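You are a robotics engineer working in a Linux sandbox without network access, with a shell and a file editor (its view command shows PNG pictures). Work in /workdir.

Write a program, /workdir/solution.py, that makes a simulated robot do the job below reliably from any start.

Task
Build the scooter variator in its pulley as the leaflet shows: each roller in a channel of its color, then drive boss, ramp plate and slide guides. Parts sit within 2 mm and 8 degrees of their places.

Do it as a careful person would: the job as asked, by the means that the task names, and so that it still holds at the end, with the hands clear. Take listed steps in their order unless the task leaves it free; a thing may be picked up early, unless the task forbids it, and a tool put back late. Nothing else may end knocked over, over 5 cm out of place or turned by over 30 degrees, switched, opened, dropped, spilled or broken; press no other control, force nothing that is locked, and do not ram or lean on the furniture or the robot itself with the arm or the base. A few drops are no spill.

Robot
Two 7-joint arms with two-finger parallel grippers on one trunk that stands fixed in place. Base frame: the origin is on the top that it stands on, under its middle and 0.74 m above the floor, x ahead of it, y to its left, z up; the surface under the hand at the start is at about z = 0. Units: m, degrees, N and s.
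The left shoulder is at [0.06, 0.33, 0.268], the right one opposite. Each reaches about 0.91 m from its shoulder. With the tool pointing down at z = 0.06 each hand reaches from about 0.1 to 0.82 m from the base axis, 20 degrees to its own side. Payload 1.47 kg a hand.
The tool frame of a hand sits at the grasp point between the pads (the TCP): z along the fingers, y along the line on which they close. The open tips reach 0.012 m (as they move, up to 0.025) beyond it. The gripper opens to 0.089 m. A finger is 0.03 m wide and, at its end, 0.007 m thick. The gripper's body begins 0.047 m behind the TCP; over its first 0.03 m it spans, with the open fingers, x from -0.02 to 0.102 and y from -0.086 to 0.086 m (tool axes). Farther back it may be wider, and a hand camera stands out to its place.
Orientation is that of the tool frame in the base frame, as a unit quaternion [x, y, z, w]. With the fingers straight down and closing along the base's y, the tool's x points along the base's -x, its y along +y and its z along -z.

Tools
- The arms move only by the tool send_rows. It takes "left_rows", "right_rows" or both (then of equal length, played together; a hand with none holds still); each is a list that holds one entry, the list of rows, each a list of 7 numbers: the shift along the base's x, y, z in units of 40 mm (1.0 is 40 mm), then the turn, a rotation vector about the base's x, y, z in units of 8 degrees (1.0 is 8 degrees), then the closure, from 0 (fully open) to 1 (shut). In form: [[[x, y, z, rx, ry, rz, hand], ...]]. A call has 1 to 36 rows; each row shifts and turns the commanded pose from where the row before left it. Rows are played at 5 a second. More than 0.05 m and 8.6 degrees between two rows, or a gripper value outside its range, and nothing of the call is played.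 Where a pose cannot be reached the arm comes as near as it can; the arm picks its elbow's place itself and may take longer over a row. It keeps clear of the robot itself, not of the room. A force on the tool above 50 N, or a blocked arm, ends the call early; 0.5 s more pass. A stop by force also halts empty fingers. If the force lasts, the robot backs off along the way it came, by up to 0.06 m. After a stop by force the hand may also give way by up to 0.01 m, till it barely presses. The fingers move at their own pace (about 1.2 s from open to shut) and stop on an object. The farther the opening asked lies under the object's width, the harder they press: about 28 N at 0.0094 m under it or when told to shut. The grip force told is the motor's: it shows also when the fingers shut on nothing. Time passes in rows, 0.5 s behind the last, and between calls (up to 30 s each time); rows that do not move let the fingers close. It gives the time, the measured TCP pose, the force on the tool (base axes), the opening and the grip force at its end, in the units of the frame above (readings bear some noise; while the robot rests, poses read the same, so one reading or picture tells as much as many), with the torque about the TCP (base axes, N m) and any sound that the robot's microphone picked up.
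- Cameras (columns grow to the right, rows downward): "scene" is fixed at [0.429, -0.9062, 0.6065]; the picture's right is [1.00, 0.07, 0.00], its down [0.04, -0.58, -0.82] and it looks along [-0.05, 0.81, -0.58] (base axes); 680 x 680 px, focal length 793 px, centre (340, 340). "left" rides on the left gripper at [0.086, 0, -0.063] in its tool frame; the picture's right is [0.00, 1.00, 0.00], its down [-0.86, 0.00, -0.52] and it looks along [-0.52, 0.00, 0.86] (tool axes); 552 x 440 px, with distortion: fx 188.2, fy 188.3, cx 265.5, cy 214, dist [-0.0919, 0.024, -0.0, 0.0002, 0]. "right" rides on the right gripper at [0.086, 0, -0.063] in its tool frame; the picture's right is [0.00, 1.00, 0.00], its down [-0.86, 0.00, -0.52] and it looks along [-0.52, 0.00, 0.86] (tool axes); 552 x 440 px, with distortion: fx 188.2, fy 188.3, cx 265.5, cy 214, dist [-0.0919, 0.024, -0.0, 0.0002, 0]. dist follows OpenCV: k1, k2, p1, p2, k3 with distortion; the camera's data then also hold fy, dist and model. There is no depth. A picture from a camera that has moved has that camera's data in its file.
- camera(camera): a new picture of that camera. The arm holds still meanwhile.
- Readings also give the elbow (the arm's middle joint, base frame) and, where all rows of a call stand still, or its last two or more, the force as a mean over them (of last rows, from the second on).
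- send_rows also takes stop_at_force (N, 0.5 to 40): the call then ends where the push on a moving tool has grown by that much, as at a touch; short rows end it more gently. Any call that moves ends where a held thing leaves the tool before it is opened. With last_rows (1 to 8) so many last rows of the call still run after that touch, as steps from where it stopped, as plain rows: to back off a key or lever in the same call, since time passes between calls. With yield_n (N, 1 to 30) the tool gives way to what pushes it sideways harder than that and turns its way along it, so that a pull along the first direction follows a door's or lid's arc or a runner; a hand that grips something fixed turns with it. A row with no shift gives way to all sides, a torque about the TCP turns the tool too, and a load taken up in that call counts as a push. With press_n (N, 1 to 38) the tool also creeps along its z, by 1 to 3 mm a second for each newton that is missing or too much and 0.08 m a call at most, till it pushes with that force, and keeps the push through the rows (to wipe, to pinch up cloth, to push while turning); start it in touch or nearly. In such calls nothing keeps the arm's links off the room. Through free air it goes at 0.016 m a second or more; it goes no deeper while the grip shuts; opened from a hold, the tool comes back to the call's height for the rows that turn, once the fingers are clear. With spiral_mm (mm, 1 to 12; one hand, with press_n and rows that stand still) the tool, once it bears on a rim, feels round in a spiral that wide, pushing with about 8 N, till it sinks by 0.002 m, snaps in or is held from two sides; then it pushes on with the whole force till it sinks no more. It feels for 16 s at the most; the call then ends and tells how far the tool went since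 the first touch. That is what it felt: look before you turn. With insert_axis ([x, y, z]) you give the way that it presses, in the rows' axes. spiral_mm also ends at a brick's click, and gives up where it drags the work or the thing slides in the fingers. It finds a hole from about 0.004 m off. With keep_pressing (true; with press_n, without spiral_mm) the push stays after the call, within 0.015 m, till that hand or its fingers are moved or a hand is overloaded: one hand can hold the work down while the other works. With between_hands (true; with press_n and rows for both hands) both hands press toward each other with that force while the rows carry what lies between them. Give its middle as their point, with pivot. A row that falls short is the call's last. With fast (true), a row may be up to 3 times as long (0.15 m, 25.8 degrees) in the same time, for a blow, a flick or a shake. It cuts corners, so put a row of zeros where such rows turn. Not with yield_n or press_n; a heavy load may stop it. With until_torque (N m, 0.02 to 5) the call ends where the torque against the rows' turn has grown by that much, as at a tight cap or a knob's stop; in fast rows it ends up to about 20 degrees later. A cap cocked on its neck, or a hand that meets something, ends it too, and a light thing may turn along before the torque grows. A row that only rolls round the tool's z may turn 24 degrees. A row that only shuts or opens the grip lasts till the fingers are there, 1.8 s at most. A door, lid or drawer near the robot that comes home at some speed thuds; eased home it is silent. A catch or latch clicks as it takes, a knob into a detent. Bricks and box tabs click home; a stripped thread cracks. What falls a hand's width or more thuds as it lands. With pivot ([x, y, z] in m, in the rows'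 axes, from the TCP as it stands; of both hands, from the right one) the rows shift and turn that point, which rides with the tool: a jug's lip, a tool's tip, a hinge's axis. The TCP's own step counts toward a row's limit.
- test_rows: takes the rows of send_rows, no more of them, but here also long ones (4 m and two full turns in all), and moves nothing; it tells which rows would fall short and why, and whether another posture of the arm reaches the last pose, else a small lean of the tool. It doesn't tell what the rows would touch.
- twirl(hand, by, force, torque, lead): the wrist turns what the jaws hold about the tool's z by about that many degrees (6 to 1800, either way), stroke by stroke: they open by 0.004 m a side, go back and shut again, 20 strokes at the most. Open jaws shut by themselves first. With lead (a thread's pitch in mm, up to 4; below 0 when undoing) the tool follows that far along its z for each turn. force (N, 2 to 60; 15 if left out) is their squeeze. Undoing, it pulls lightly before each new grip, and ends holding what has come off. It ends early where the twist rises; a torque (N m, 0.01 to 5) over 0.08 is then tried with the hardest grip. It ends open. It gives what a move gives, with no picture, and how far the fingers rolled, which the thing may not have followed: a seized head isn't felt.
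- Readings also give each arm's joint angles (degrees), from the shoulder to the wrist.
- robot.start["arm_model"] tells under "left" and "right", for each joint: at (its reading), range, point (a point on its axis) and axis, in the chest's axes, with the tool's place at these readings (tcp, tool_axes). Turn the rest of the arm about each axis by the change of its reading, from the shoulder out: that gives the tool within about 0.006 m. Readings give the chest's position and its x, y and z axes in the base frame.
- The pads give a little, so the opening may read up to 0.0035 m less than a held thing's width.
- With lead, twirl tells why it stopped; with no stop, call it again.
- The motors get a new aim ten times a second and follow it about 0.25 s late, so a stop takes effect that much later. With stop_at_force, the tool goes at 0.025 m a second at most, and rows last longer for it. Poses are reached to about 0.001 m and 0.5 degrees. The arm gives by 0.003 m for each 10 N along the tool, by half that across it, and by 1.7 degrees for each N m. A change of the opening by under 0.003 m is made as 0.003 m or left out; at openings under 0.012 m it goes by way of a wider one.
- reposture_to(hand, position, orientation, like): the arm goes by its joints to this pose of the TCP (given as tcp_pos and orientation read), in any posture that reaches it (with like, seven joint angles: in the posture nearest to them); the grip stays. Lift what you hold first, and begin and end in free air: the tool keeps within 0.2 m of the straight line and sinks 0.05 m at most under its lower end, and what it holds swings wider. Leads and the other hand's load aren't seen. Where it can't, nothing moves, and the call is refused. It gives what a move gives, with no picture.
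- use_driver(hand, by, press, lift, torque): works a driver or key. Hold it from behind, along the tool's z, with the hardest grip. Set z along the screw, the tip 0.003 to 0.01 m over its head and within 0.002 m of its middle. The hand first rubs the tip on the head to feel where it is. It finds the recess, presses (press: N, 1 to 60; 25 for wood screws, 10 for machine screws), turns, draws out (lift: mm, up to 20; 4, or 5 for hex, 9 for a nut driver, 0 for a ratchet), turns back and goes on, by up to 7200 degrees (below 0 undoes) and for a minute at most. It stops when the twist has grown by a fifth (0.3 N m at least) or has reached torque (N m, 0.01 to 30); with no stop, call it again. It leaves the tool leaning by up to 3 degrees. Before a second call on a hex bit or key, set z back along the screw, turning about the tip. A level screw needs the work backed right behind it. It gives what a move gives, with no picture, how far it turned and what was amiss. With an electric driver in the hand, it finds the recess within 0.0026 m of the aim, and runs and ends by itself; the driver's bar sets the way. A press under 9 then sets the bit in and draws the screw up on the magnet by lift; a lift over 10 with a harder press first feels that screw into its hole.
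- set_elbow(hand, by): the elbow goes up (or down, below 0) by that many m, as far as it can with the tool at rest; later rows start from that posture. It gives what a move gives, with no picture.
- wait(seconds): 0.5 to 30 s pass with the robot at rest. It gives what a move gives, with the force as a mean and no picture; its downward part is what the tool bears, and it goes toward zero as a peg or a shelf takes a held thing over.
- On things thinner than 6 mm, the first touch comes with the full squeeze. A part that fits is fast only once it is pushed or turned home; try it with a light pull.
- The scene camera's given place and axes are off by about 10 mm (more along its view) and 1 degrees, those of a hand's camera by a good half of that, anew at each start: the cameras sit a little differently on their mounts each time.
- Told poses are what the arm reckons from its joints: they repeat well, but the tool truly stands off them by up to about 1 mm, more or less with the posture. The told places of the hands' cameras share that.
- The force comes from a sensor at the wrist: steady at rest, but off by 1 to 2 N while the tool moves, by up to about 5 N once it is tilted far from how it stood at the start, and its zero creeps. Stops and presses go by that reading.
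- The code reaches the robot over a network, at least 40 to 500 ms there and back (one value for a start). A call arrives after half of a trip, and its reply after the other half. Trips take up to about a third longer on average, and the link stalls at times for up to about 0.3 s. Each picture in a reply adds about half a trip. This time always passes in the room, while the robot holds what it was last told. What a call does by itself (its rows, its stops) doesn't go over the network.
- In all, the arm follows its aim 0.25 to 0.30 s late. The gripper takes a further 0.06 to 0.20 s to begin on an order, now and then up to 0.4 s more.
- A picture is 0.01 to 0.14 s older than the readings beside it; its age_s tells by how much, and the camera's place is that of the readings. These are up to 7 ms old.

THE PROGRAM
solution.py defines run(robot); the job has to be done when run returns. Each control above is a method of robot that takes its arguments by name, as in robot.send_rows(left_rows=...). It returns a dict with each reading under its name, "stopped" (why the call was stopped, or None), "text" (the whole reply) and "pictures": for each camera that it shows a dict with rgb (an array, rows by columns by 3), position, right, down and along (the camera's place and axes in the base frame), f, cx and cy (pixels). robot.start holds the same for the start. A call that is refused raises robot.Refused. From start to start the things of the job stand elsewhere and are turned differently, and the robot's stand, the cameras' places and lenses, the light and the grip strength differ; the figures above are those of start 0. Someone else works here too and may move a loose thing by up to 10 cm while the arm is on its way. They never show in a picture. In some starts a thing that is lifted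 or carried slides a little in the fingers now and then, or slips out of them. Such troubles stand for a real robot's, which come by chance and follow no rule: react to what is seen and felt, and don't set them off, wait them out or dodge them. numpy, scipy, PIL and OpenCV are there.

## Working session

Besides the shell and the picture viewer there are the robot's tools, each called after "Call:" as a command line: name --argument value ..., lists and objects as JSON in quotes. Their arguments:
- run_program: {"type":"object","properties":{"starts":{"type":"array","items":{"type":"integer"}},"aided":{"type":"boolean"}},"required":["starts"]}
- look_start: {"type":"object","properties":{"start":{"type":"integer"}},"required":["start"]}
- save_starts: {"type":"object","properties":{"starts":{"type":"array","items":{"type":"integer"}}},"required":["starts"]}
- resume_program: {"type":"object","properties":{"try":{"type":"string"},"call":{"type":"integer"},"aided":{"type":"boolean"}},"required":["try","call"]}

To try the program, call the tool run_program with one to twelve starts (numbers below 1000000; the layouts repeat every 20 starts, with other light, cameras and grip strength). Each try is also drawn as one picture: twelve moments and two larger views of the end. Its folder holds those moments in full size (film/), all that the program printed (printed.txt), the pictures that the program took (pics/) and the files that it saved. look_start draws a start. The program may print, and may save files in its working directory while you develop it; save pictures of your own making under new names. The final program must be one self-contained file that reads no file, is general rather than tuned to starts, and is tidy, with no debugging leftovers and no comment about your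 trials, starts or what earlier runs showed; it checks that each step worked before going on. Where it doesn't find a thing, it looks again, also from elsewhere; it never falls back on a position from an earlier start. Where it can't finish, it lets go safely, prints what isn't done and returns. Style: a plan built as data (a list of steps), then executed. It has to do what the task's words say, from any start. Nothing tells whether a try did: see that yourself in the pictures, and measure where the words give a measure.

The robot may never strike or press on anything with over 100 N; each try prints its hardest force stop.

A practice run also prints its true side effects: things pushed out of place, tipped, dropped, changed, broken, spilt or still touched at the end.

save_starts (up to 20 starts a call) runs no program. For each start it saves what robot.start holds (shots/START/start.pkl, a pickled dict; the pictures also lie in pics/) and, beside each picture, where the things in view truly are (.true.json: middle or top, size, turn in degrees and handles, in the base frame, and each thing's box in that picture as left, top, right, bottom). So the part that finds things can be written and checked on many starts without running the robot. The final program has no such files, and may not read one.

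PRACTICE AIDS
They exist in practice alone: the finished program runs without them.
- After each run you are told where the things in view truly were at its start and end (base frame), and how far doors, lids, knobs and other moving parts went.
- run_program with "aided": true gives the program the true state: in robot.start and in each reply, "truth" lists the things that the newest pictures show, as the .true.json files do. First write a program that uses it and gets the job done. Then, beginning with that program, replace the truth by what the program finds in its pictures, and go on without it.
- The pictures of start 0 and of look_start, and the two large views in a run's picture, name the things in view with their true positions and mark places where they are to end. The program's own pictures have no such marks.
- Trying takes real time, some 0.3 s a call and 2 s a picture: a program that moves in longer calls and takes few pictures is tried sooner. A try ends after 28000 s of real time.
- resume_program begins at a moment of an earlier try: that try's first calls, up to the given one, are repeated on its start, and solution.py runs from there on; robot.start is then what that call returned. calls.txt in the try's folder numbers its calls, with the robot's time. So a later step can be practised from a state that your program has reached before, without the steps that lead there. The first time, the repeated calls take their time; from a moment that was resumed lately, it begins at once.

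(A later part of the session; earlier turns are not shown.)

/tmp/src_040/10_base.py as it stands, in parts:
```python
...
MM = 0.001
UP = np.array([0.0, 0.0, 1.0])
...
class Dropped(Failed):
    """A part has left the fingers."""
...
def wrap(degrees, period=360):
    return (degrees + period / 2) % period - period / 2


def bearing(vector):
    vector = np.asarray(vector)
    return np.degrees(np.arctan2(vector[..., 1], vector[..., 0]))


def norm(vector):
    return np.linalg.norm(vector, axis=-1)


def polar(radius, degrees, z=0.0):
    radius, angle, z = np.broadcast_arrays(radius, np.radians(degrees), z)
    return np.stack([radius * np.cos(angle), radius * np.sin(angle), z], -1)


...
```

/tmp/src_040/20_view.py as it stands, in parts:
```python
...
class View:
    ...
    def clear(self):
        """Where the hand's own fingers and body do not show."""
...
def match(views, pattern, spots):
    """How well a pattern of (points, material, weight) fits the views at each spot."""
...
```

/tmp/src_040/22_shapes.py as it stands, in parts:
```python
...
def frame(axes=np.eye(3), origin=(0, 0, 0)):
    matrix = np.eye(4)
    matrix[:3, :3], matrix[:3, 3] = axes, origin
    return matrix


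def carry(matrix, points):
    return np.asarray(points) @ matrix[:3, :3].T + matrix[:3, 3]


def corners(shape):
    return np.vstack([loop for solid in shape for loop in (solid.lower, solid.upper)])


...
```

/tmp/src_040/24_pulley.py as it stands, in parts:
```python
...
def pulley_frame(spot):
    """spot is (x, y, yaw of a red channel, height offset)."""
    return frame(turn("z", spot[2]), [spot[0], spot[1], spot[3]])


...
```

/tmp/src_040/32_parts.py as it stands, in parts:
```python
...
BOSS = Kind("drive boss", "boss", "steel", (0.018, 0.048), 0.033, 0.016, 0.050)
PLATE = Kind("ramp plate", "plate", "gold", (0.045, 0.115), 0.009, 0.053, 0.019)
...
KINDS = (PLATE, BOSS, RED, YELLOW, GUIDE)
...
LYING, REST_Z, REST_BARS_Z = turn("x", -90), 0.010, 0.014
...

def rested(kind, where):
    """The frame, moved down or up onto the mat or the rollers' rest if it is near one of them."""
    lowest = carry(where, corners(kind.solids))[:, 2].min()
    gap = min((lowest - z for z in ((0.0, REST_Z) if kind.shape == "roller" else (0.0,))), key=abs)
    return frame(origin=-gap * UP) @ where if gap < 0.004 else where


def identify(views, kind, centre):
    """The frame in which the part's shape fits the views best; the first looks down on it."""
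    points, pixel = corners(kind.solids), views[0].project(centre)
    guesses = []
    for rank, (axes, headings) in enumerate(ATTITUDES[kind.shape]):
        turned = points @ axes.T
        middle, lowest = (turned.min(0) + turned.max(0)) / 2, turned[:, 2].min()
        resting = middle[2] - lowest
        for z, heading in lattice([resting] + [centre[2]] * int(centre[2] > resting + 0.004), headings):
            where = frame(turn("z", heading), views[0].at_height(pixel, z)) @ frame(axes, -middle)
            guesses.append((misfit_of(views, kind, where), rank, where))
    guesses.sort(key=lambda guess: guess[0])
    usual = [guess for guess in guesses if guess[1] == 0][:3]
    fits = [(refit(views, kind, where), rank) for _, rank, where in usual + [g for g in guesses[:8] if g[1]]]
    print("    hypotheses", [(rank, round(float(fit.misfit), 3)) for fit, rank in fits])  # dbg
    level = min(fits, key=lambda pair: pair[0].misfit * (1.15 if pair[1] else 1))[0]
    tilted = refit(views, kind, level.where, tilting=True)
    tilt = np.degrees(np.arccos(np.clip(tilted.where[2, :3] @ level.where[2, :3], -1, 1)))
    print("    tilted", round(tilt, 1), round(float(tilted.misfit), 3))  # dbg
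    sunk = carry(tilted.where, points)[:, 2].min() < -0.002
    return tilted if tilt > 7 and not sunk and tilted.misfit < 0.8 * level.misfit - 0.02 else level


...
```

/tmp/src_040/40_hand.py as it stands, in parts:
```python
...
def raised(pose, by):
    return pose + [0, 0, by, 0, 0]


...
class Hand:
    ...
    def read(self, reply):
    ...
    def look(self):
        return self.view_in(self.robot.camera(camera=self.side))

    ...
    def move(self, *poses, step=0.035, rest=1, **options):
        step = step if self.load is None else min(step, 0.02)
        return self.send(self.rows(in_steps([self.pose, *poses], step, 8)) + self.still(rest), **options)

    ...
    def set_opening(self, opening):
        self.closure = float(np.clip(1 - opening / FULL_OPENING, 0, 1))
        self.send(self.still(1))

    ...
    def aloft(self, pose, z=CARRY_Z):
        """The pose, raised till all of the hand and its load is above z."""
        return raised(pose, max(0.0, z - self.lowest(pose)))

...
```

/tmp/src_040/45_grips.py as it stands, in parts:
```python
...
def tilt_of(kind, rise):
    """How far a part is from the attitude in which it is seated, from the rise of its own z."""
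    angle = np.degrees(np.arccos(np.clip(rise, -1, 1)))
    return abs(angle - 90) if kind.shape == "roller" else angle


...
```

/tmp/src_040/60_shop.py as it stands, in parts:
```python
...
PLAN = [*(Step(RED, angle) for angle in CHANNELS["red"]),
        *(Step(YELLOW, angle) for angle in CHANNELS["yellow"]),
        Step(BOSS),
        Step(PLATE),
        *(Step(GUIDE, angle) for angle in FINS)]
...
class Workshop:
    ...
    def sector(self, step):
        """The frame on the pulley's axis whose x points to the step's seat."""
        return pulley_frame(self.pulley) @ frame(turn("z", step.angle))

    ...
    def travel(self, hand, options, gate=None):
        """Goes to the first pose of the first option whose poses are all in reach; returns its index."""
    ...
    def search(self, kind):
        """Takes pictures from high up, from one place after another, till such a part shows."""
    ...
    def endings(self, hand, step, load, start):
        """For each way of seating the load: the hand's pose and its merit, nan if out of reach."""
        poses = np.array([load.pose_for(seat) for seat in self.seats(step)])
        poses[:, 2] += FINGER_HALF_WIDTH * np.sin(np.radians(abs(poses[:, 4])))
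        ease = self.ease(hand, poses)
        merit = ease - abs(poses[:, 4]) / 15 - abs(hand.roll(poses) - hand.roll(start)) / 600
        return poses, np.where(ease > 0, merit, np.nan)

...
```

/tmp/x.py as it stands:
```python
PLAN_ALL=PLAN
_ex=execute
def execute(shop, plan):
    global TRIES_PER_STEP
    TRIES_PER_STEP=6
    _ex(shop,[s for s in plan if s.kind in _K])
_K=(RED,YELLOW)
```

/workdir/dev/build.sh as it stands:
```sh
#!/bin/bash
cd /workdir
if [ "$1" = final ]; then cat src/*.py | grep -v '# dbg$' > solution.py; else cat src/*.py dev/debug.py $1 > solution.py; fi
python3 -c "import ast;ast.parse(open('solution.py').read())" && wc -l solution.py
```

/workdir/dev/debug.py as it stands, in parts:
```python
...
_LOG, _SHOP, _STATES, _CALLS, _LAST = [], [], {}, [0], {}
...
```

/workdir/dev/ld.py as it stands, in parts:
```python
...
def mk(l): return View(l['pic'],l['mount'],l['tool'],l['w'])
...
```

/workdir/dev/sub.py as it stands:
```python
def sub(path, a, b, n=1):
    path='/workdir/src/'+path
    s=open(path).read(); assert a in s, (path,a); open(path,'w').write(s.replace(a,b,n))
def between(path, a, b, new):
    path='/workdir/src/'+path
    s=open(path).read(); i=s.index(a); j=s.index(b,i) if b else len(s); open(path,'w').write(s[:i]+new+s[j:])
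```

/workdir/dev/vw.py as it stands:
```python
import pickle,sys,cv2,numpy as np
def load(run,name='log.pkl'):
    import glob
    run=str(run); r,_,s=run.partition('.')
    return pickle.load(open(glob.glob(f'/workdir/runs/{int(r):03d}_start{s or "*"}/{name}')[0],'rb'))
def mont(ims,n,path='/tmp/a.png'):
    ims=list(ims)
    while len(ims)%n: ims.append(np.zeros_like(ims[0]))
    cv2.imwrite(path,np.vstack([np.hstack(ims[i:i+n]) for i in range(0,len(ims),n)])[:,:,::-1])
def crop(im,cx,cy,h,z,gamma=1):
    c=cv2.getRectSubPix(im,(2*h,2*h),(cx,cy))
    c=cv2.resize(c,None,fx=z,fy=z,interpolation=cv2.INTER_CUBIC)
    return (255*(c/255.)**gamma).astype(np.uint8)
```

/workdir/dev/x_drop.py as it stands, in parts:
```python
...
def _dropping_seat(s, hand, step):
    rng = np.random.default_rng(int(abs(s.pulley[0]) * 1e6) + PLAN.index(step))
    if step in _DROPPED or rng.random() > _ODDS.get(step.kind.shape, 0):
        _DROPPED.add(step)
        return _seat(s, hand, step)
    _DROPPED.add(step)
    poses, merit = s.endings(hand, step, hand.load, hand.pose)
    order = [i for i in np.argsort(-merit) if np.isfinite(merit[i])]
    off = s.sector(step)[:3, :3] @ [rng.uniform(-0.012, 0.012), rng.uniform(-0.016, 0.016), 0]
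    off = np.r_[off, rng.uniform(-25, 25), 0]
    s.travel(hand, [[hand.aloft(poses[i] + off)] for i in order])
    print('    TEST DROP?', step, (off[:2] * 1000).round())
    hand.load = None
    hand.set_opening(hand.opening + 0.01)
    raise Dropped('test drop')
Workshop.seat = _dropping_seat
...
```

```bash
cd /workdir; cat src/22_shapes.py
```

```text
# ---------------------------------------------------------------- the parts' shapes

NOTCH_END, NOTCH_HALF_WIDTH = 40.0, 5.35     # in mm, like all figures of the shapes


@dataclass
class Solid:
    """A band between two loops of points, with a shade label for each face."""
    lower: np.ndarray
    upper: np.ndarray
    sides: list
    ends: tuple
    hollow: bool = False    # a gap with a shade of its own, which hides nothing


def tube(radius, z0, z1, sides, ends, count=24):
    return Solid(ring(radius, z0, count) * MM, ring(radius, z1, count) * MM,
                 [sides[i * len(sides) // count] for i in range(count)], ends)


def slotted(back, half_width, half_slot, z):
    half = [(back, half_width), (7.5, half_width), (7.5, half_slot), (-0.8, half_slot)]
    return np.array([(x, -y, z) for x, y in half] + [(x, y, z) for x, y in half[::-1]]) * MM


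def plate_outline(z):
    """The plate's rim, dipping at the six ramps, with a notch at 0, 120 and 240 degrees."""
    notch = [(r, side * NOTCH_HALF_WIDTH, z) for r, side in ((52.75, -1), (NOTCH_END, -1), (NOTCH_END, 1), (52.75, 1))]
    angles = np.array([12, 17, 30, 43, 48, 60, 72, 77, 90, 103, 108])
    dips = 6.5 * (abs(wrap(angles - 30, 60)) < 15)
    third = np.vstack([notch, polar(53, angles, z - dips)])
    return np.vstack([third @ turn("z", angle).T for angle in (0, 120, 240)]) * MM


SLOT = np.array([(-0.8, -2.3, 0), (7.5, -2.3, 0), (7.5, 2.3, 0), (-0.8, 2.3, 0)]) * MM
GUIDE_SIDES = [1, 2, 5, 6, 7, 2, 3, 4]
SHAPES = {
    "roller": [tube(10, -7.5, 7.5, [1], (2, 2)),
               *(tube(7, z, z + 0.01, [3], (3, 3), 16) for z in (-7.51, 7.5)),
               *(tube(2.5, z, z + 0.01, [4], (4, 4), 8) for z in (-7.52, 7.51))],
    "boss": [tube(13, 0, 32.5, [1, 2, 3, 4, 5, 6], (7, 7)), tube(16, 32.5, 34, [7], (7, 8)),
             tube(10, 34, 48.5, [9, 10, 11, 12, 13, 14], (7, 7)), tube(9.3, 48.5, 50, [15], (7, 16)),
             tube(5.8, 50, 50.01, [17], (17, 17))],
    "plate": [Solid(plate_outline(6.5), plate_outline(9), [1] * 45, (1, 1)),
              tube(16, 9, 19, [1], (1, 1)), tube(11, 19, 19.01, [2], (2, 2))],
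    "guide": [Solid(slotted(-4.7, 4.4, 3.1, 0), slotted(-5.5, 5.1, 2.2, 5), GUIDE_SIDES, (8, 8)),
              Solid(slotted(-7.5, 8.5, 2.2, 5), slotted(-7.5, 8.5, 2.2, 15), GUIDE_SIDES, (8, 9)),
              Solid(SLOT, SLOT + 0.015 * UP, [10] * 4, (10, 10), hollow=True)],
}


def frame(axes=np.eye(3), origin=(0, 0, 0)):
    matrix = np.eye(4)
    matrix[:3, :3], matrix[:3, 3] = axes, origin
    return matrix


def carry(matrix, points):
    return np.asarray(points) @ matrix[:3, :3].T + matrix[:3, 3]


def corners(shape):
    return np.vstack([loop for solid in shape for loop in (solid.lower, solid.upper)])


class Window:
    """The part of a view round a shape, to be compared with drawings of that shape."""
    FINE = 5

    def __init__(self, view, image, shape, where, margin):
        self.view, self.shape = view, shape
        pixels = view.project(carry(where, corners(shape)))
        self.low = np.clip(pixels.min(0) - margin, 0, view.size - 2).astype(int)
        high = np.clip(pixels.max(0) + margin + 1, self.low + 2, view.size).astype(int)
        self.size = high - self.low
        crop = np.s_[self.low[1]:high[1], self.low[0]:high[0]]
        self.image = np.atleast_3d(image[crop]).astype(np.float32)
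        outline = np.zeros(self.size[::-1], np.uint8)
        cv2.fillConvexPoly(outline, cv2.convexHull(np.int32(pixels - self.low)), 1)
        near = cv2.distanceTransform(1 - outline, cv2.DIST_L2, 3) <= margin
        self.used = near & view.clear[crop]

    def labels(self, where):
        canvas = np.zeros(self.size[::-1] * self.FINE, np.uint8)
        eye = carry(np.linalg.inv(where), self.view.position)
        for solid in sorted(self.shape, key=lambda s: (not s.hollow, -abs(eye[2] - (s.lower + s.upper)[:, 2].mean() / 2))):
            pixels = self.view.project(carry(where, [solid.lower, solid.upper]))
            lower, upper = np.rint(((pixels - self.low + 0.5) * self.FINE - 0.5) * 16).astype(np.int32)
            after = np.roll(np.arange(len(lower)), -1)
            middles = (solid.lower + solid.lower[after]) / 2
            normals = np.cross(solid.lower[after] - solid.lower, solid.upper - solid.lower)
            facing = ((eye - middles) * normals).sum(1) > 0
            for i in np.argsort(-norm(middles - eye)):
                if facing[i]:
                    quad = np.array([lower[i], lower[after[i]], upper[after[i]], upper[i]])
                    cv2.fillConvexPoly(canvas, quad, solid.sides[i], shift=4)
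            if eye[2] < solid.lower[:, 2].min():
                cv2.fillPoly(canvas, [lower], solid.ends[0], shift=4)
            if eye[2] > solid.upper[:, 2].max():
                cv2.fillPoly(canvas, [upper], solid.ends[1], shift=4)
        return canvas

    def blurred(self, image, sigma):
        return cv2.GaussianBlur(image, (0, 0), sigma).reshape(*self.used.shape, -1)[self.used]

    def drawing(self, labels, shades, sigma):
        shrunk = cv2.resize(shades[labels], tuple(self.size), interpolation=cv2.INTER_AREA)
        return self.blurred(shrunk, np.hypot(sigma, 0.5))

    def compare(self, where, sigma):
        """The shade of each face that fits best, and what then remains of the picture."""
        labels = self.labels(where)
        present = np.flatnonzero(np.bincount(labels.ravel()))
        cover = np.hstack([self.drawing(labels, np.float32(np.arange(20) == k), sigma) for k in present])
        seen = self.blurred(self.image, sigma)
        shades = np.zeros((20, seen.shape[1]), np.float32)
        shades[:] = mean = seen.mean(0) if len(seen) else 0
        shades[present] += np.linalg.solve(cover.T @ cover + 0.05 * np.eye(len(present)), cover.T @ (seen - mean))
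        return shades, seen - cover @ shades[present], seen - mean


@dataclass
class Fit:
    where: np.ndarray
    misfit: float       # the share of the picture's contrast that the shape leaves unexplained
    shades: np.ndarray


def nudged(where, twist, pivot):
    axes = Rotation.from_rotvec(twist[3:], degrees=True).as_matrix()
    return frame(axes, pivot - axes @ pivot + twist[:3]) @ where


def shift(direction, leeway=0.01):
    """A freedom for fit_shape: (trial step, likely size in steps)."""
    return np.r_[np.asarray(direction) * 0.3 * MM, 0, 0, 0], leeway / (0.3 * MM)


def spin(axis, leeway=30.0):
    return np.r_[0, 0, 0, np.asarray(axis) * 0.8], leeway / 0.8


ON_TOP = (shift([1, 0, 0]), shift([0, 1, 0]), spin(UP))


def fit_shape(views, paint, shape, where, freedoms=ON_TOP, blurs=(2.5, 1.3, 0.6)):
    """Moves the shape, within its freedoms, till its drawing matches paint(view) in all views."""
    steps = np.array([step for step, _ in freedoms])
    stiffness = np.array([leeway for _, leeway in freedoms]) ** -2.0
    start, pivot = where, carry(where, corners(shape)).mean(0)
    moved = np.zeros(len(steps))
    images = [paint(view) for view in views]
    for sigma in blurs:
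        windows = [Window(v, image, shape, where, 3 + 3 * sigma) for v, image in zip(views, images)]
        for _ in range(6):
            normal, pull = np.diag(stiffness), -stiffness * moved
            compared = [window.compare(where, sigma) for window in windows]
            for window, (shades, rest, _) in zip(windows, compared):
                if not len(rest):
                    continue
                ends = [[window.drawing(window.labels(nudged(start, (moved + way * unit) @ steps, pivot)), shades, sigma)
                         for way in (1, -1)] for unit in np.eye(len(steps))]
                slopes = np.array([(plus - minus).ravel() / 2 for plus, minus in ends])
                noise = (rest ** 2).mean() + 1e-6
                weights = 1 / (noise + rest.ravel() ** 2 / 6) / (8 + 12 * sigma ** 2)
                normal = normal + (slopes * weights) @ slopes.T
                pull = pull + (slopes * weights) @ rest.ravel()
            change = np.linalg.solve(normal, pull)
            moved = moved + change / max(1, abs(change).max() / (5 * sigma))
            where = nudged(start, moved @ steps, pivot)
            if abs(change).max() < 0.15 * sigma:
                break
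    misfit = sum((rest ** 2).sum() for _, rest, _ in compared) + 1e-6
    return Fit(where, misfit / (sum((all_ ** 2).sum() for _, _, all_ in compared) + 1e-6), compared[-1][0])
```

```bash
cd /workdir; python3 - <<'E'
exec(open('dev/sub.py').read())
sub('32_parts.py','''def rested(kind, where):
    """The frame, moved down or up onto the mat or the rollers' rest if it is near one of them."""
    lowest = carry(where, corners(kind.solids))[:, 2].min()
    gap = min((lowest - z for z in ((0.0, REST_Z) if kind.shape == "roller" else (0.0,))), key=abs)
    return frame(origin=-gap * UP) @ where if gap < 0.004 else where
''','''def hover(kind, where):
    """How far the part would be above the mat or the rollers' rest, whichever is nearer."""
    lowest = carry(where, corners(kind.solids))[:, 2].min()
    return min(lowest, lowest - REST_Z, key=abs)


def rested(kind, where):
    """The frame, moved down or up onto what it lies on, if that is near."""
    gap = hover(kind, where)
    return frame(origin=-gap * UP) @ where if gap < 0.004 else where
''')
sub('32_parts.py','''    level = min(fits, key=lambda pair: pair[0].misfit * (1.15 if pair[1] else 1))[0]
''','''    print("    hovers", [round(float(hover(kind, fit.where)) * 1000, 1) for fit, rank in fits])  # dbg

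    def unlikely(fit, rank):
        return fit.misfit * (1.15 if rank else 1) * min(1 + ((hover(kind, fit.where) + MM) / 0.004) ** 2, 2)

    level = min(fits, key=lambda pair: unlikely(*pair))[0]
''')
E
cat > dev/reid.py <<'E'
"""reid.py RUNS SHAPE: identify again on logged examine pairs, against the truth"""
exec(open('/workdir/dev/ld.py').read())
import builtins; _p=builtins.print
OUT=[]
print=lambda *a,**k:OUT.append(' '.join(map(str,a)))
for run in sys.argv[1].split(','):
  for d in sorted(glob.glob(f'/workdir/runs/{int(run):03d}_*')):
    L=pickle.load(open(d+'/log.pkl','rb')); txt=open(d+'/trace.txt').read().split('\n')
    import re
    for n,l in enumerate(txt):
        m=re.match(r'\s+examined \[\s*(\S+)\s+(\S+)\s+(\S+?)\s*\]',l)
        if not m: continue
        step=next(x for x in txt[n::-1] if x and not x.startswith(' '))
        kind=next(k for k in KINDS if step.startswith(k.name))
        if kind.shape!=sys.argv[2]: continue
        pics=[int(re.search(r'pic (\d+)',x).group(1)) for x in txt[:n] if '[pic' in x][-2:]
        views=[mk(L[i]) for i in pics]; c=np.array(list(map(float,m.groups())))/1000
        T=[t for t in (L[pics[0]]['truth'] or []) if t['name']==kind.name]
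        t=min(T,key=lambda t:norm(t['centre']-c)) if T else None
        if len(sys.argv)>3 and t and t['tilt']<5: continue
        OUT.clear(); fit=identify(views,kind,c)
        H=eval(OUT[0].split('hypotheses')[1]); V=eval(OUT[1].split('hovers')[1]); best={}
        for (r,mf),v in zip(H,V):
            if r not in best or mf<best[r][0]: best[r]=(mf,v)
        _p(d[-11:],pics[0],'truth',t and (t['tilt'],t['yaw'],t['centre'][2]),'fit',int(tilt_of(kind,fit.where[2,2])),int(bearing(fit.where[:3,0])),fit.where[2,:3].round(1),best,flush=True)
E
python3 dev/reid.py 40 guide
```

```text
040_start20 48 truth (0, -175.0, 0.008) fit 0 -176 [0. 0. 1.] {0: (0.082, -0.8), 1: (0.117, 3.4)}
040_start20 55 truth (0, 153.0, 0.008) fit 0 152 [0. 0. 1.] {0: (0.088, -1.2), 1: (0.135, 3.1)}
040_start20 69 truth (0, 139.0, 0.008) fit 0 138 [0. 0. 1.] {0: (0.074, -2.4), 1: (0.137, 2.7), 5: (0.191, -2.1)}
040_start24 55 truth (0, 24.0, 0.008) fit 0 24 [0. 0. 1.] {0: (0.098, -1.3), 1: (0.158, 3.0)}
040_start24 62 truth (0, -99.0, 0.008) fit 0 -99 [0. 0. 1.] {0: (0.111, -2.9), 1: (0.165, 1.5), 5: (0.243, -1.0), 3: (0.239, -2.4)}
040_start24 64 truth (0, -99.0, 0.008) fit 0 -99 [0. 0. 1.] {0: (0.085, -1.4), 1: (0.135, 2.7), 5: (0.216, -0.7)}
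040_start24 73 truth (0, -110.0, 0.008) fit 0 -110 [0. 0. 1.] {0: (0.133, -1.0), 1: (0.161, 2.6)}
040_start26 53 truth (0, 146.0, 0.008) fit 0 145 [0. 0. 1.] {0: (0.101, -1.3), 5: (0.221, -0.2), 1: (0.167, 2.0), 3: (0.229, -1.6)}
040_start26 60 truth (0, -87.0, 0.008) fit 0 -87 [0. 0. 1.] {0: (0.094, -1.4), 1: (0.13, 1.4)}
040_start26 69 truth (0, -52.0, 0.008) fit 0 -52 [0. 0. 1.] {0: (0.387, -2.4), 1: (0.393, 0.4)}
040_start26 72 truth (0, 0.0, 0.008) fit 0 0 [0. 0. 1.] {0: (0.077, -1.5), 1: (0.099, 1.7), 5: (0.184, -1.7)}
040_start30 48 truth (0, -16.0, 0.008) fit 0 -13 [0. 0. 1.] {0: (0.088, -2.0), 1: (0.125, 2.4)}
040_start30 55 truth (0, -66.0, 0.008) fit 0 -65 [0. 0. 1.] {0: (0.087, -2.4), 1: (0.105, 1.1), 2: (0.171, -1.1), 3: (0.168, -1.2)}
040_start30 64 truth (0, -151.0, 0.008) fit 0 -151 [0. 0. 1.] {0: (0.076, -1.5), 1: (0.069, 3.0), 5: (0.172, 0.7), 3: (0.157, 0.8)}
040_start31 48 truth (0, 47.0, 0.008) fit 0 47 [0. 0. 1.] {0: (0.133, -2.5), 1: (0.13, 1.3), 2: (0.215, -0.8)}
040_start31 55 truth (0, 177.0, 0.008) fit 0 177 [0. 0. 1.] {0: (0.135, -0.6), 5: (0.232, 0.2), 1: (0.215, 3.1), 2: (0.248, -0.7), 3: (0.245, 0.1)}
040_start31 69 truth (0, -127.0, 0.008) fit 0 -128 [0. 0. 1.] {0: (0.162, -0.8), 5: (0.257, -0.9), 2: (0.251, -3.5), 4: (0.268, -1.5)}
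040_start36 48 truth (0, -128.0, 0.008) fit 0 -128 [0. 0. 1.] {0: (0.111, -1.6), 1: (0.153, 1.4), 2: (0.225, -2.4)}
040_start36 55 truth (0, 172.0, 0.008) fit 0 171 [0. 0. 1.] {0: (0.144, -1.3), 1: (0.188, 2.0)}
040_start36 58 truth (0, 90.0, 0.008) fit 0 89 [0. 0. 1.] {0: (0.154, -0.3), 1: (0.226, 2.2)}
040_start36 67 truth (0, 33.0, 0.008) fit 0 30 [0. 0. 1.] {0: (0.121, -1.5), 1: (0.131, 1.7)}
040_start36 70 truth (0, 60.0, 0.008) fit 0 60 [0. 0. 1.] {0: (0.117, -1.6), 1: (0.118, 2.3), 5: (0.221, -1.6), 2: (0.244, 0.5)}
040_start48 48 truth (0, -49.0, 0.008) fit 0 -49 [0. 0. 1.] {0: (0.096, -0.8), 1: (0.108, 2.8), 2: (0.195, 0.5)}
040_start48 55 truth (0, -49.0, 0.008) fit 0 -48 [0. 0. 1.] {0: (0.1, -1.2), 1: (0.108, 2.6), 5: (0.219, -1.0), 3: (0.248, -1.0)}
040_start48 62 truth (0, 84.0, 0.008) fit 0 83 [0. 0. 1.] {0: (0.101, -1.1), 1: (0.171, 3.4), 5: (0.212, -1.1), 3: (0.226, -1.9)}
040_start48 71 truth (0, 73.0, 0.008) fit 0 72 [0. 0. 1.] {0: (0.085, -2.5), 1: (0.1, 1.3)}
040_start48 74 truth (0, 121.0, 0.008) fit 0 121 [0. 0. 1.] {0: (0.098, -1.6), 1: (0.085, 2.5), 3: (0.187, 0.2), 5: (0.194, 0.4), 2: (0.206, -0.1)}
040_start48 77 truth (90, -30.0, 0.008) fit 90 151 [-1.  0.  0.] {0: (0.192, -2.1), 5: (0.132, -1.8), 4: (0.127, -1.4), 2: (0.194, -1.2), 1: (0.183, 2.0)}
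040_start48 80 truth (0, 120.0, 0.008) fit 0 120 [0. 0. 1.] {0: (0.078, -2.4), 1: (0.09, 2.2), 2: (0.166, 0.4), 5: (0.173, -0.9), 3: (0.171, 0.5)}
040_start53 55 truth (0, -81.0, 0.008) fit 0 -81 [0. 0. 1.] {0: (0.092, -0.6), 1: (0.103, 3.6), 3: (0.193, 1.4)}
040_start53 62 truth (0, -160.0, 0.008) fit 0 -159 [0. 0. 1.] {0: (0.117, -0.6), 1: (0.182, 2.4), 5: (0.252, -0.0), 2: (0.237, -1.3), 3: (0.256, 0.9)}
040_start53 71 truth (0, 172.0, 0.008) fit 0 173 [0. 0. 1.] {0: (0.104, -1.7), 1: (0.157, 2.6)}
040_start53 80 truth (0, 164.0, 0.008) fit 0 164 [0. 0. 1.] {0: (0.1, -0.9), 1: (0.14, 2.7)}
040_start53 83 truth (0, 60.0, 0.008) fit 0 60 [0. 0. 1.] {0: (0.098, -0.6), 1: (0.163, 3.6)}
```

```bash
cd /workdir; cat > dev/x_drop2.py <<'E'
_seat = Workshop.seat
_DROPPED = set()
def _dropping_seat(s, hand, step):
    rng = np.random.default_rng(int(abs(s.pulley[0]) * 1e7) + PLAN.index(step))
    if step in _DROPPED or rng.random() > _ODDS.get(step.kind.shape, 0):
        _DROPPED.add(step)
        return _seat(s, hand, step)
    _DROPPED.add(step)
    poses, merit = s.endings(hand, step, hand.load, hand.pose)
    order = [i for i in np.argsort(-merit) if np.isfinite(merit[i])]
    if step.kind in (BOSS, PLATE):
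        off = polar(rng.uniform(0.0, 0.06), bearing(hand.pose[:2] - s.pulley[:2]))
    else:
        off = s.sector(step)[:3, :3] @ [rng.uniform(0, 0.04), rng.uniform(-0.001, 0.001), 0]
    off = np.r_[off, rng.uniform(-1, 1) * norm(off) * 400, 0]
    s.travel(hand, [[hand.aloft(poses[i] + off)] for i in order])
    print('    TEST DROP?', step, (off[:2] * 1000).round(), (norm(off[:2]) * 1000).round())
    hand.load = None
    hand.set_opening(hand.opening + 0.01)
    hand.move(raised(hand.pose, 0.05), rest=5)
    hand.look()
    for t in _LOG[-1]['truth']:
        d = carry(np.linalg.inv(pulley_frame(s.pulley)), t['centre'])
        if t['name'] == step.kind.name and norm(d[:2]) < 0.2: print('    LANDED? r %.0f a %.0f z %.0f tilt %s yaw %.0f' % (norm(d[:2]) * 1e3, bearing(d), d[2] * 1e3, t['tilt'], wrap(t['yaw'] - s.pulley[2])))
    raise Dropped('test drop')
Workshop.seat = _dropping_seat
TRIES_PER_STEP = 6
E
(cat dev/x_drop2.py; echo "_ODDS = dict(guide=1, plate=0.6)") > /tmp/x.py; dev/build.sh /tmp/x.py
```

```text
2032 solution.py
```

Call:
run_program --starts '[30,31,32,34,29,25]' --aided true

```text
start 30: the program ran to its end; ended at 1298 s after 966 calls; force stops 0; side effects: none; picture: runs/041_start30/film.png
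truly, at the start (base frame, m): red roller middle [0.316, 0.417, 0.02], turned -106.0 degrees; yellow roller middle [0.302, 0.367, 0.02], turned -106.0 degrees; red roller middle [0.287, 0.317, 0.02], turned -106.0 degrees; yellow roller middle [0.368, 0.402, 0.02], turned -106.0 degrees; red roller middle [0.354, 0.352, 0.02], turned -106.0 degrees; yellow roller middle [0.339, 0.302, 0.02], turned -106.0 degrees; drive boss middle [0.421, 0.181, 0.025], turned 178.0 degrees; ramp plate middle [0.385, -0.177, 0.01], turned 11.0 degrees; slide guide middle [0.398, 0.046, 0.008], turned -16.0 degrees; slide guide middle [0.162, -0.129, 0.008], turned -151.0 degrees; slide guide middle [0.313, 0.028, 0.008], turned -66.0 degrees; leaflet middle [0.617, 0.094, 0.133], turned -89.0 degrees; variator pulley middle [0.305, 0.15, 0.035], turned -90.0 degrees; roller rest middle [0.328, 0.359, 0.007], turned -106.0 degrees
truly, at the end (base frame, m): red roller middle [0.28, 0.164, 0.036], turned 151.0 degrees; yellow roller middle [0.305, 0.179, 0.036], turned 91.0 degrees; drive boss middle [0.305, 0.15, 0.041], turned 178.0 degrees; ramp plate middle [0.305, 0.15, 0.055], turned 31.0 degrees; slide guide middle [0.38, 0.398, 0.02], turned -75.0 degrees; slide guide middle [0.259, 0.149, 0.056], turned -180.0 degrees; slide guide middle [0.327, 0.19, 0.056], turned 60.0 degrees; variator pulley middle [0.305, 0.15, 0.035], turned -89.0 degrees; roller rest middle [0.328, 0.359, 0.007], turned -106.0 degrees; leaflet middle [0.617, 0.094, 0.133], turned -89.0 degrees
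Not done: slide guide at 270 degrees

start 31: the program ran to its end; ended at 1795 s after 1097 calls; force stops 0; side effects: none; picture: runs/041_start31/film.png
truly, at the start (base frame, m): red roller middle [0.252, 0.398, 0.02], turned -63.0 degrees; yellow roller middle [0.275, 0.352, 0.02], turned -63.0 degrees; red roller middle [0.299, 0.306, 0.02], turned -63.0 degrees; yellow roller middle [0.3, 0.423, 0.02], turned -63.0 degrees; red roller middle [0.323, 0.376, 0.02], turned -63.0 degrees; yellow roller middle [0.347, 0.33, 0.02], turned -63.0 degrees; drive boss middle [0.099, -0.034, 0.025], turned -3.0 degrees; ramp plate middle [0.307, -0.105, 0.01], turned -23.0 degrees; slide guide middle [0.169, 0.038, 0.008], turned 47.0 degrees; slide guide middle [0.191, -0.176, 0.008], turned 177.0 degrees; slide guide middle [0.342, 0.112, 0.008], turned -127.0 degrees; leaflet middle [0.505, 0.051, 0.133], turned -88.0 degrees; roller rest middle [0.3, 0.364, 0.007], turned -63.0 degrees; variator pulley middle [0.205, 0.15, 0.035], turned -90.0 degrees
truly, at the end (base frame, m): drive boss middle [0.205, 0.15, 0.041], turned 26.0 degrees; ramp plate middle [0.205, 0.15, 0.055], turned 29.0 degrees; slide guide middle [0.277, 0.38, 0.018], turned -90.0 degrees; slide guide middle [0.229, 0.189, 0.056], turned 60.0 degrees; slide guide middle [0.159, 0.15, 0.056], turned 180.0 degrees; roller rest middle [0.3, 0.364, 0.007], turned -63.0 degrees; variator pulley middle [0.206, 0.15, 0.035], turned -90.0 degrees; leaflet middle [0.505, 0.051, 0.133], turned -88.0 degrees
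Not done: slide guide at 270 degrees

start 32: the program ran to its end; ended at 1362 s after 832 calls; force stops 0; side effects: none; picture: runs/041_start32/film.png
truly, at the start (base frame, m): red roller middle [0.326, 0.402, 0.02], turned -104.0 degrees; yellow roller middle [0.314, 0.351, 0.02], turned -104.0 degrees; red roller middle [0.302, 0.301, 0.02], turned -104.0 degrees; yellow roller middle [0.379, 0.389, 0.02], turned -104.0 degrees; red roller middle [0.367, 0.339, 0.02], turned -104.0 degrees; yellow roller middle [0.354, 0.288, 0.02], turned -104.0 degrees; drive boss middle [0.133, 0.14, 0.025], turned -92.0 degrees; ramp plate middle [0.334, -0.219, 0.01], turned 81.0 degrees; slide guide middle [0.22, -0.129, 0.008], turned 152.0 degrees; slide guide middle [0.393, 0.006, 0.008], turned 150.0 degrees; slide guide middle [0.352, -0.12, 0.008], turned 85.0 degrees; leaflet middle [0.592, 0.076, 0.133], turned -83.0 degrees; variator pulley middle [0.255, 0.1, 0.035], turned -90.0 degrees; roller rest middle [0.34, 0.344, 0.007], turned -104.0 degrees
truly, at the end (base frame, m): red roller middle [0.23, 0.115, 0.036], turned 151.0 degrees; yellow roller middle [0.23, 0.086, 0.036], turned -149.0 degrees; yellow roller middle [0.28, 0.086, 0.036], turned 151.0 degrees; red roller middle [0.255, 0.072, 0.036], turned -89.0 degrees; yellow roller middle [0.255, 0.129, 0.036], turned -90.0 degrees; drive boss middle [0.255, 0.101, 0.041], turned -121.0 degrees; ramp plate middle [0.263, 0.009, 0.037], turned 147.0 degrees; slide guide middle [0.22, -0.129, 0.008], turned 152.0 degrees; slide guide middle [0.393, 0.006, 0.008], turned 150.0 degrees; slide guide middle [0.352, -0.12, 0.008], turned 85.0 degrees; variator pulley middle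 [0.255, 0.101, 0.035], turned -89.0 degrees; leaflet middle [0.592, 0.076, 0.133], turned -83.0 degrees; roller rest middle [0.34, 0.344, 0.007], turned -104.0 degrees
Not done: ramp plate, slide guide at 30 degrees, slide guide at 150 degrees, slide guide at 270 degrees

start 34: the program ran to its end; ended at 1492 s after 1010 calls; force stops 0; side effects: none; picture: runs/041_start34/film.png
truly, at the start (base frame, m): red roller middle [0.258, 0.365, 0.02], turned -92.0 degrees; yellow roller middle [0.256, 0.313, 0.02], turned -92.0 degrees; red roller middle [0.254, 0.261, 0.02], turned -92.0 degrees; yellow roller middle [0.312, 0.363, 0.02], turned -92.0 degrees; red roller middle [0.31, 0.311, 0.02], turned -92.0 degrees; yellow roller middle [0.308, 0.259, 0.02], turned -92.0 degrees; drive boss middle [0.381, 0.125, 0.025], turned -104.0 degrees; ramp plate middle [0.32, -0.097, 0.01], turned 93.0 degrees; slide guide middle [0.113, 0.084, 0.008], turned -56.0 degrees; slide guide middle [0.06, -0.148, 0.008], turned -26.0 degrees; slide guide middle [0.2, -0.214, 0.008], turned -42.0 degrees; leaflet middle [0.586, 0.082, 0.133], turned -94.0 degrees; roller rest middle [0.283, 0.312, 0.007], turned -92.0 degrees; variator pulley middle [0.255, 0.1, 0.035], turned -90.0 degrees
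truly, at the end (base frame, m): red roller middle [0.28, 0.114, 0.036], turned -149.0 degrees; drive boss middle [0.254, 0.1, 0.041], turned -104.0 degrees; ramp plate middle [0.255, 0.099, 0.055], turned 151.0 degrees; slide guide middle [0.307, 0.02, 0.008], turned 21.0 degrees; slide guide middle [0.209, 0.099, 0.056], turned -179.0 degrees; slide guide middle [0.277, 0.14, 0.056], turned 61.0 degrees; roller rest middle [0.283, 0.312, 0.007], turned -92.0 degrees; variator pulley middle [0.255, 0.099, 0.035], turned -89.0 degrees; leaflet middle [0.586, 0.082, 0.133], turned -94.0 degrees
Not done: slide guide at 270 degrees

start 29: the program ran to its end; ended at 844 s after 624 calls; force stops 0; side effects: none; picture: runs/041_start29/film.png
truly, at the start (base frame, m): red roller middle [0.429, 0.445, 0.02], turned -126.0 degrees; yellow roller middle [0.398, 0.403, 0.02], turned -126.0 degrees; red roller middle [0.368, 0.361, 0.02], turned -126.0 degrees; yellow roller middle [0.472, 0.413, 0.02], turned -126.0 degrees; red roller middle [0.442, 0.371, 0.02], turned -126.0 degrees; yellow roller middle [0.411, 0.329, 0.02], turned -126.0 degrees; drive boss middle [0.56, 0.19, 0.025], turned -136.0 degrees; ramp plate middle [0.202, 0.057, 0.01], turned 17.0 degrees; slide guide middle [0.474, 0.138, 0.008], turned 32.0 degrees; slide guide middle [0.065, 0.119, 0.008], turned 97.0 degrees; slide guide middle [0.321, -0.002, 0.008], turned -58.0 degrees; roller rest middle [0.42, 0.386, 0.007], turned -126.0 degrees; leaflet middle [0.636, 0.021, 0.133], turned -146.0 degrees; variator pulley middle [0.357, 0.209, 0.035], turned -135.0 degrees
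truly, at the end (base frame, m): red roller middle [0.385, 0.201, 0.036], turned 165.0 degrees; yellow roller middle [0.364, 0.181, 0.036], turned 105.0 degrees; red roller middle [0.349, 0.236, 0.036], turned 105.0 degrees; yellow roller middle [0.329, 0.216, 0.036], turned 165.0 degrees; red roller middle [0.336, 0.188, 0.036], turned -135.0 degrees; yellow roller middle [0.377, 0.229, 0.036], turned -135.0 degrees; drive boss middle [0.356, 0.209, 0.041], turned -151.0 degrees; ramp plate middle [0.394, 0.13, 0.034], turned 145.0 degrees; slide guide middle [0.474, 0.138, 0.008], turned 32.0 degrees; slide guide middle [0.065, 0.119, 0.008], turned 97.0 degrees; slide guide middle [0.321, -0.002, 0.008], turned -58.0 degrees; leaflet middle [0.636, 0.021, 0.133], turned -146.0 degrees; variator pulley middle [0.357, 0.208, 0.035], turned -135.0 degrees
Not done: ramp plate, slide guide at 30 degrees, slide guide at 150 degrees, slide guide at 270 degrees

start 25: the program ran to its end; ended at 1087 s after 760 calls; force stops 0; side effects: none; picture: runs/041_start25/film.png
truly, at the start (base frame, m): red roller middle [0.141, -0.056, 0.02], turned -41.0 degrees; yellow roller middle [0.18, -0.091, 0.02], turned -41.0 degrees; red roller middle [0.219, -0.125, 0.02], turned -41.0 degrees; yellow roller middle [0.177, -0.016, 0.02], turned -41.0 degrees; red roller middle [0.216, -0.05, 0.02], turned -41.0 degrees; yellow roller middle [0.254, -0.085, 0.02], turned -41.0 degrees; drive boss middle [0.275, -0.273, 0.025], turned 54.0 degrees; ramp plate middle [0.416, -0.412, 0.01], turned 43.0 degrees; slide guide middle [0.496, -0.246, 0.008], turned -96.0 degrees; slide guide middle [0.247, -0.173, 0.008], turned -42.0 degrees; slide guide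 middle [0.473, -0.198, 0.008], turned -79.0 degrees; leaflet middle [0.539, -0.024, 0.133], turned -38.0 degrees; variator pulley middle [0.357, -0.209, 0.035], turned -45.0 degrees; roller rest middle [0.198, -0.071, 0.007], turned -41.0 degrees
truly, at the end (base frame, m): drive boss middle [0.358, -0.208, 0.041], turned 66.0 degrees; ramp plate middle [0.358, -0.208, 0.055], turned 72.0 degrees; slide guide middle [0.348, -0.164, 0.056], turned 101.0 degrees; slide guide middle [0.401, -0.223, 0.056], turned -18.0 degrees; slide guide middle [0.324, -0.239, 0.056], turned -136.0 degrees; variator pulley middle [0.358, -0.208, 0.035], turned -48.0 degrees; leaflet middle [0.539, -0.024, 0.133], turned -38.0 degrees; roller rest middle [0.198, -0.071, 0.007], turned -41.0 degrees
The variator is built.
```

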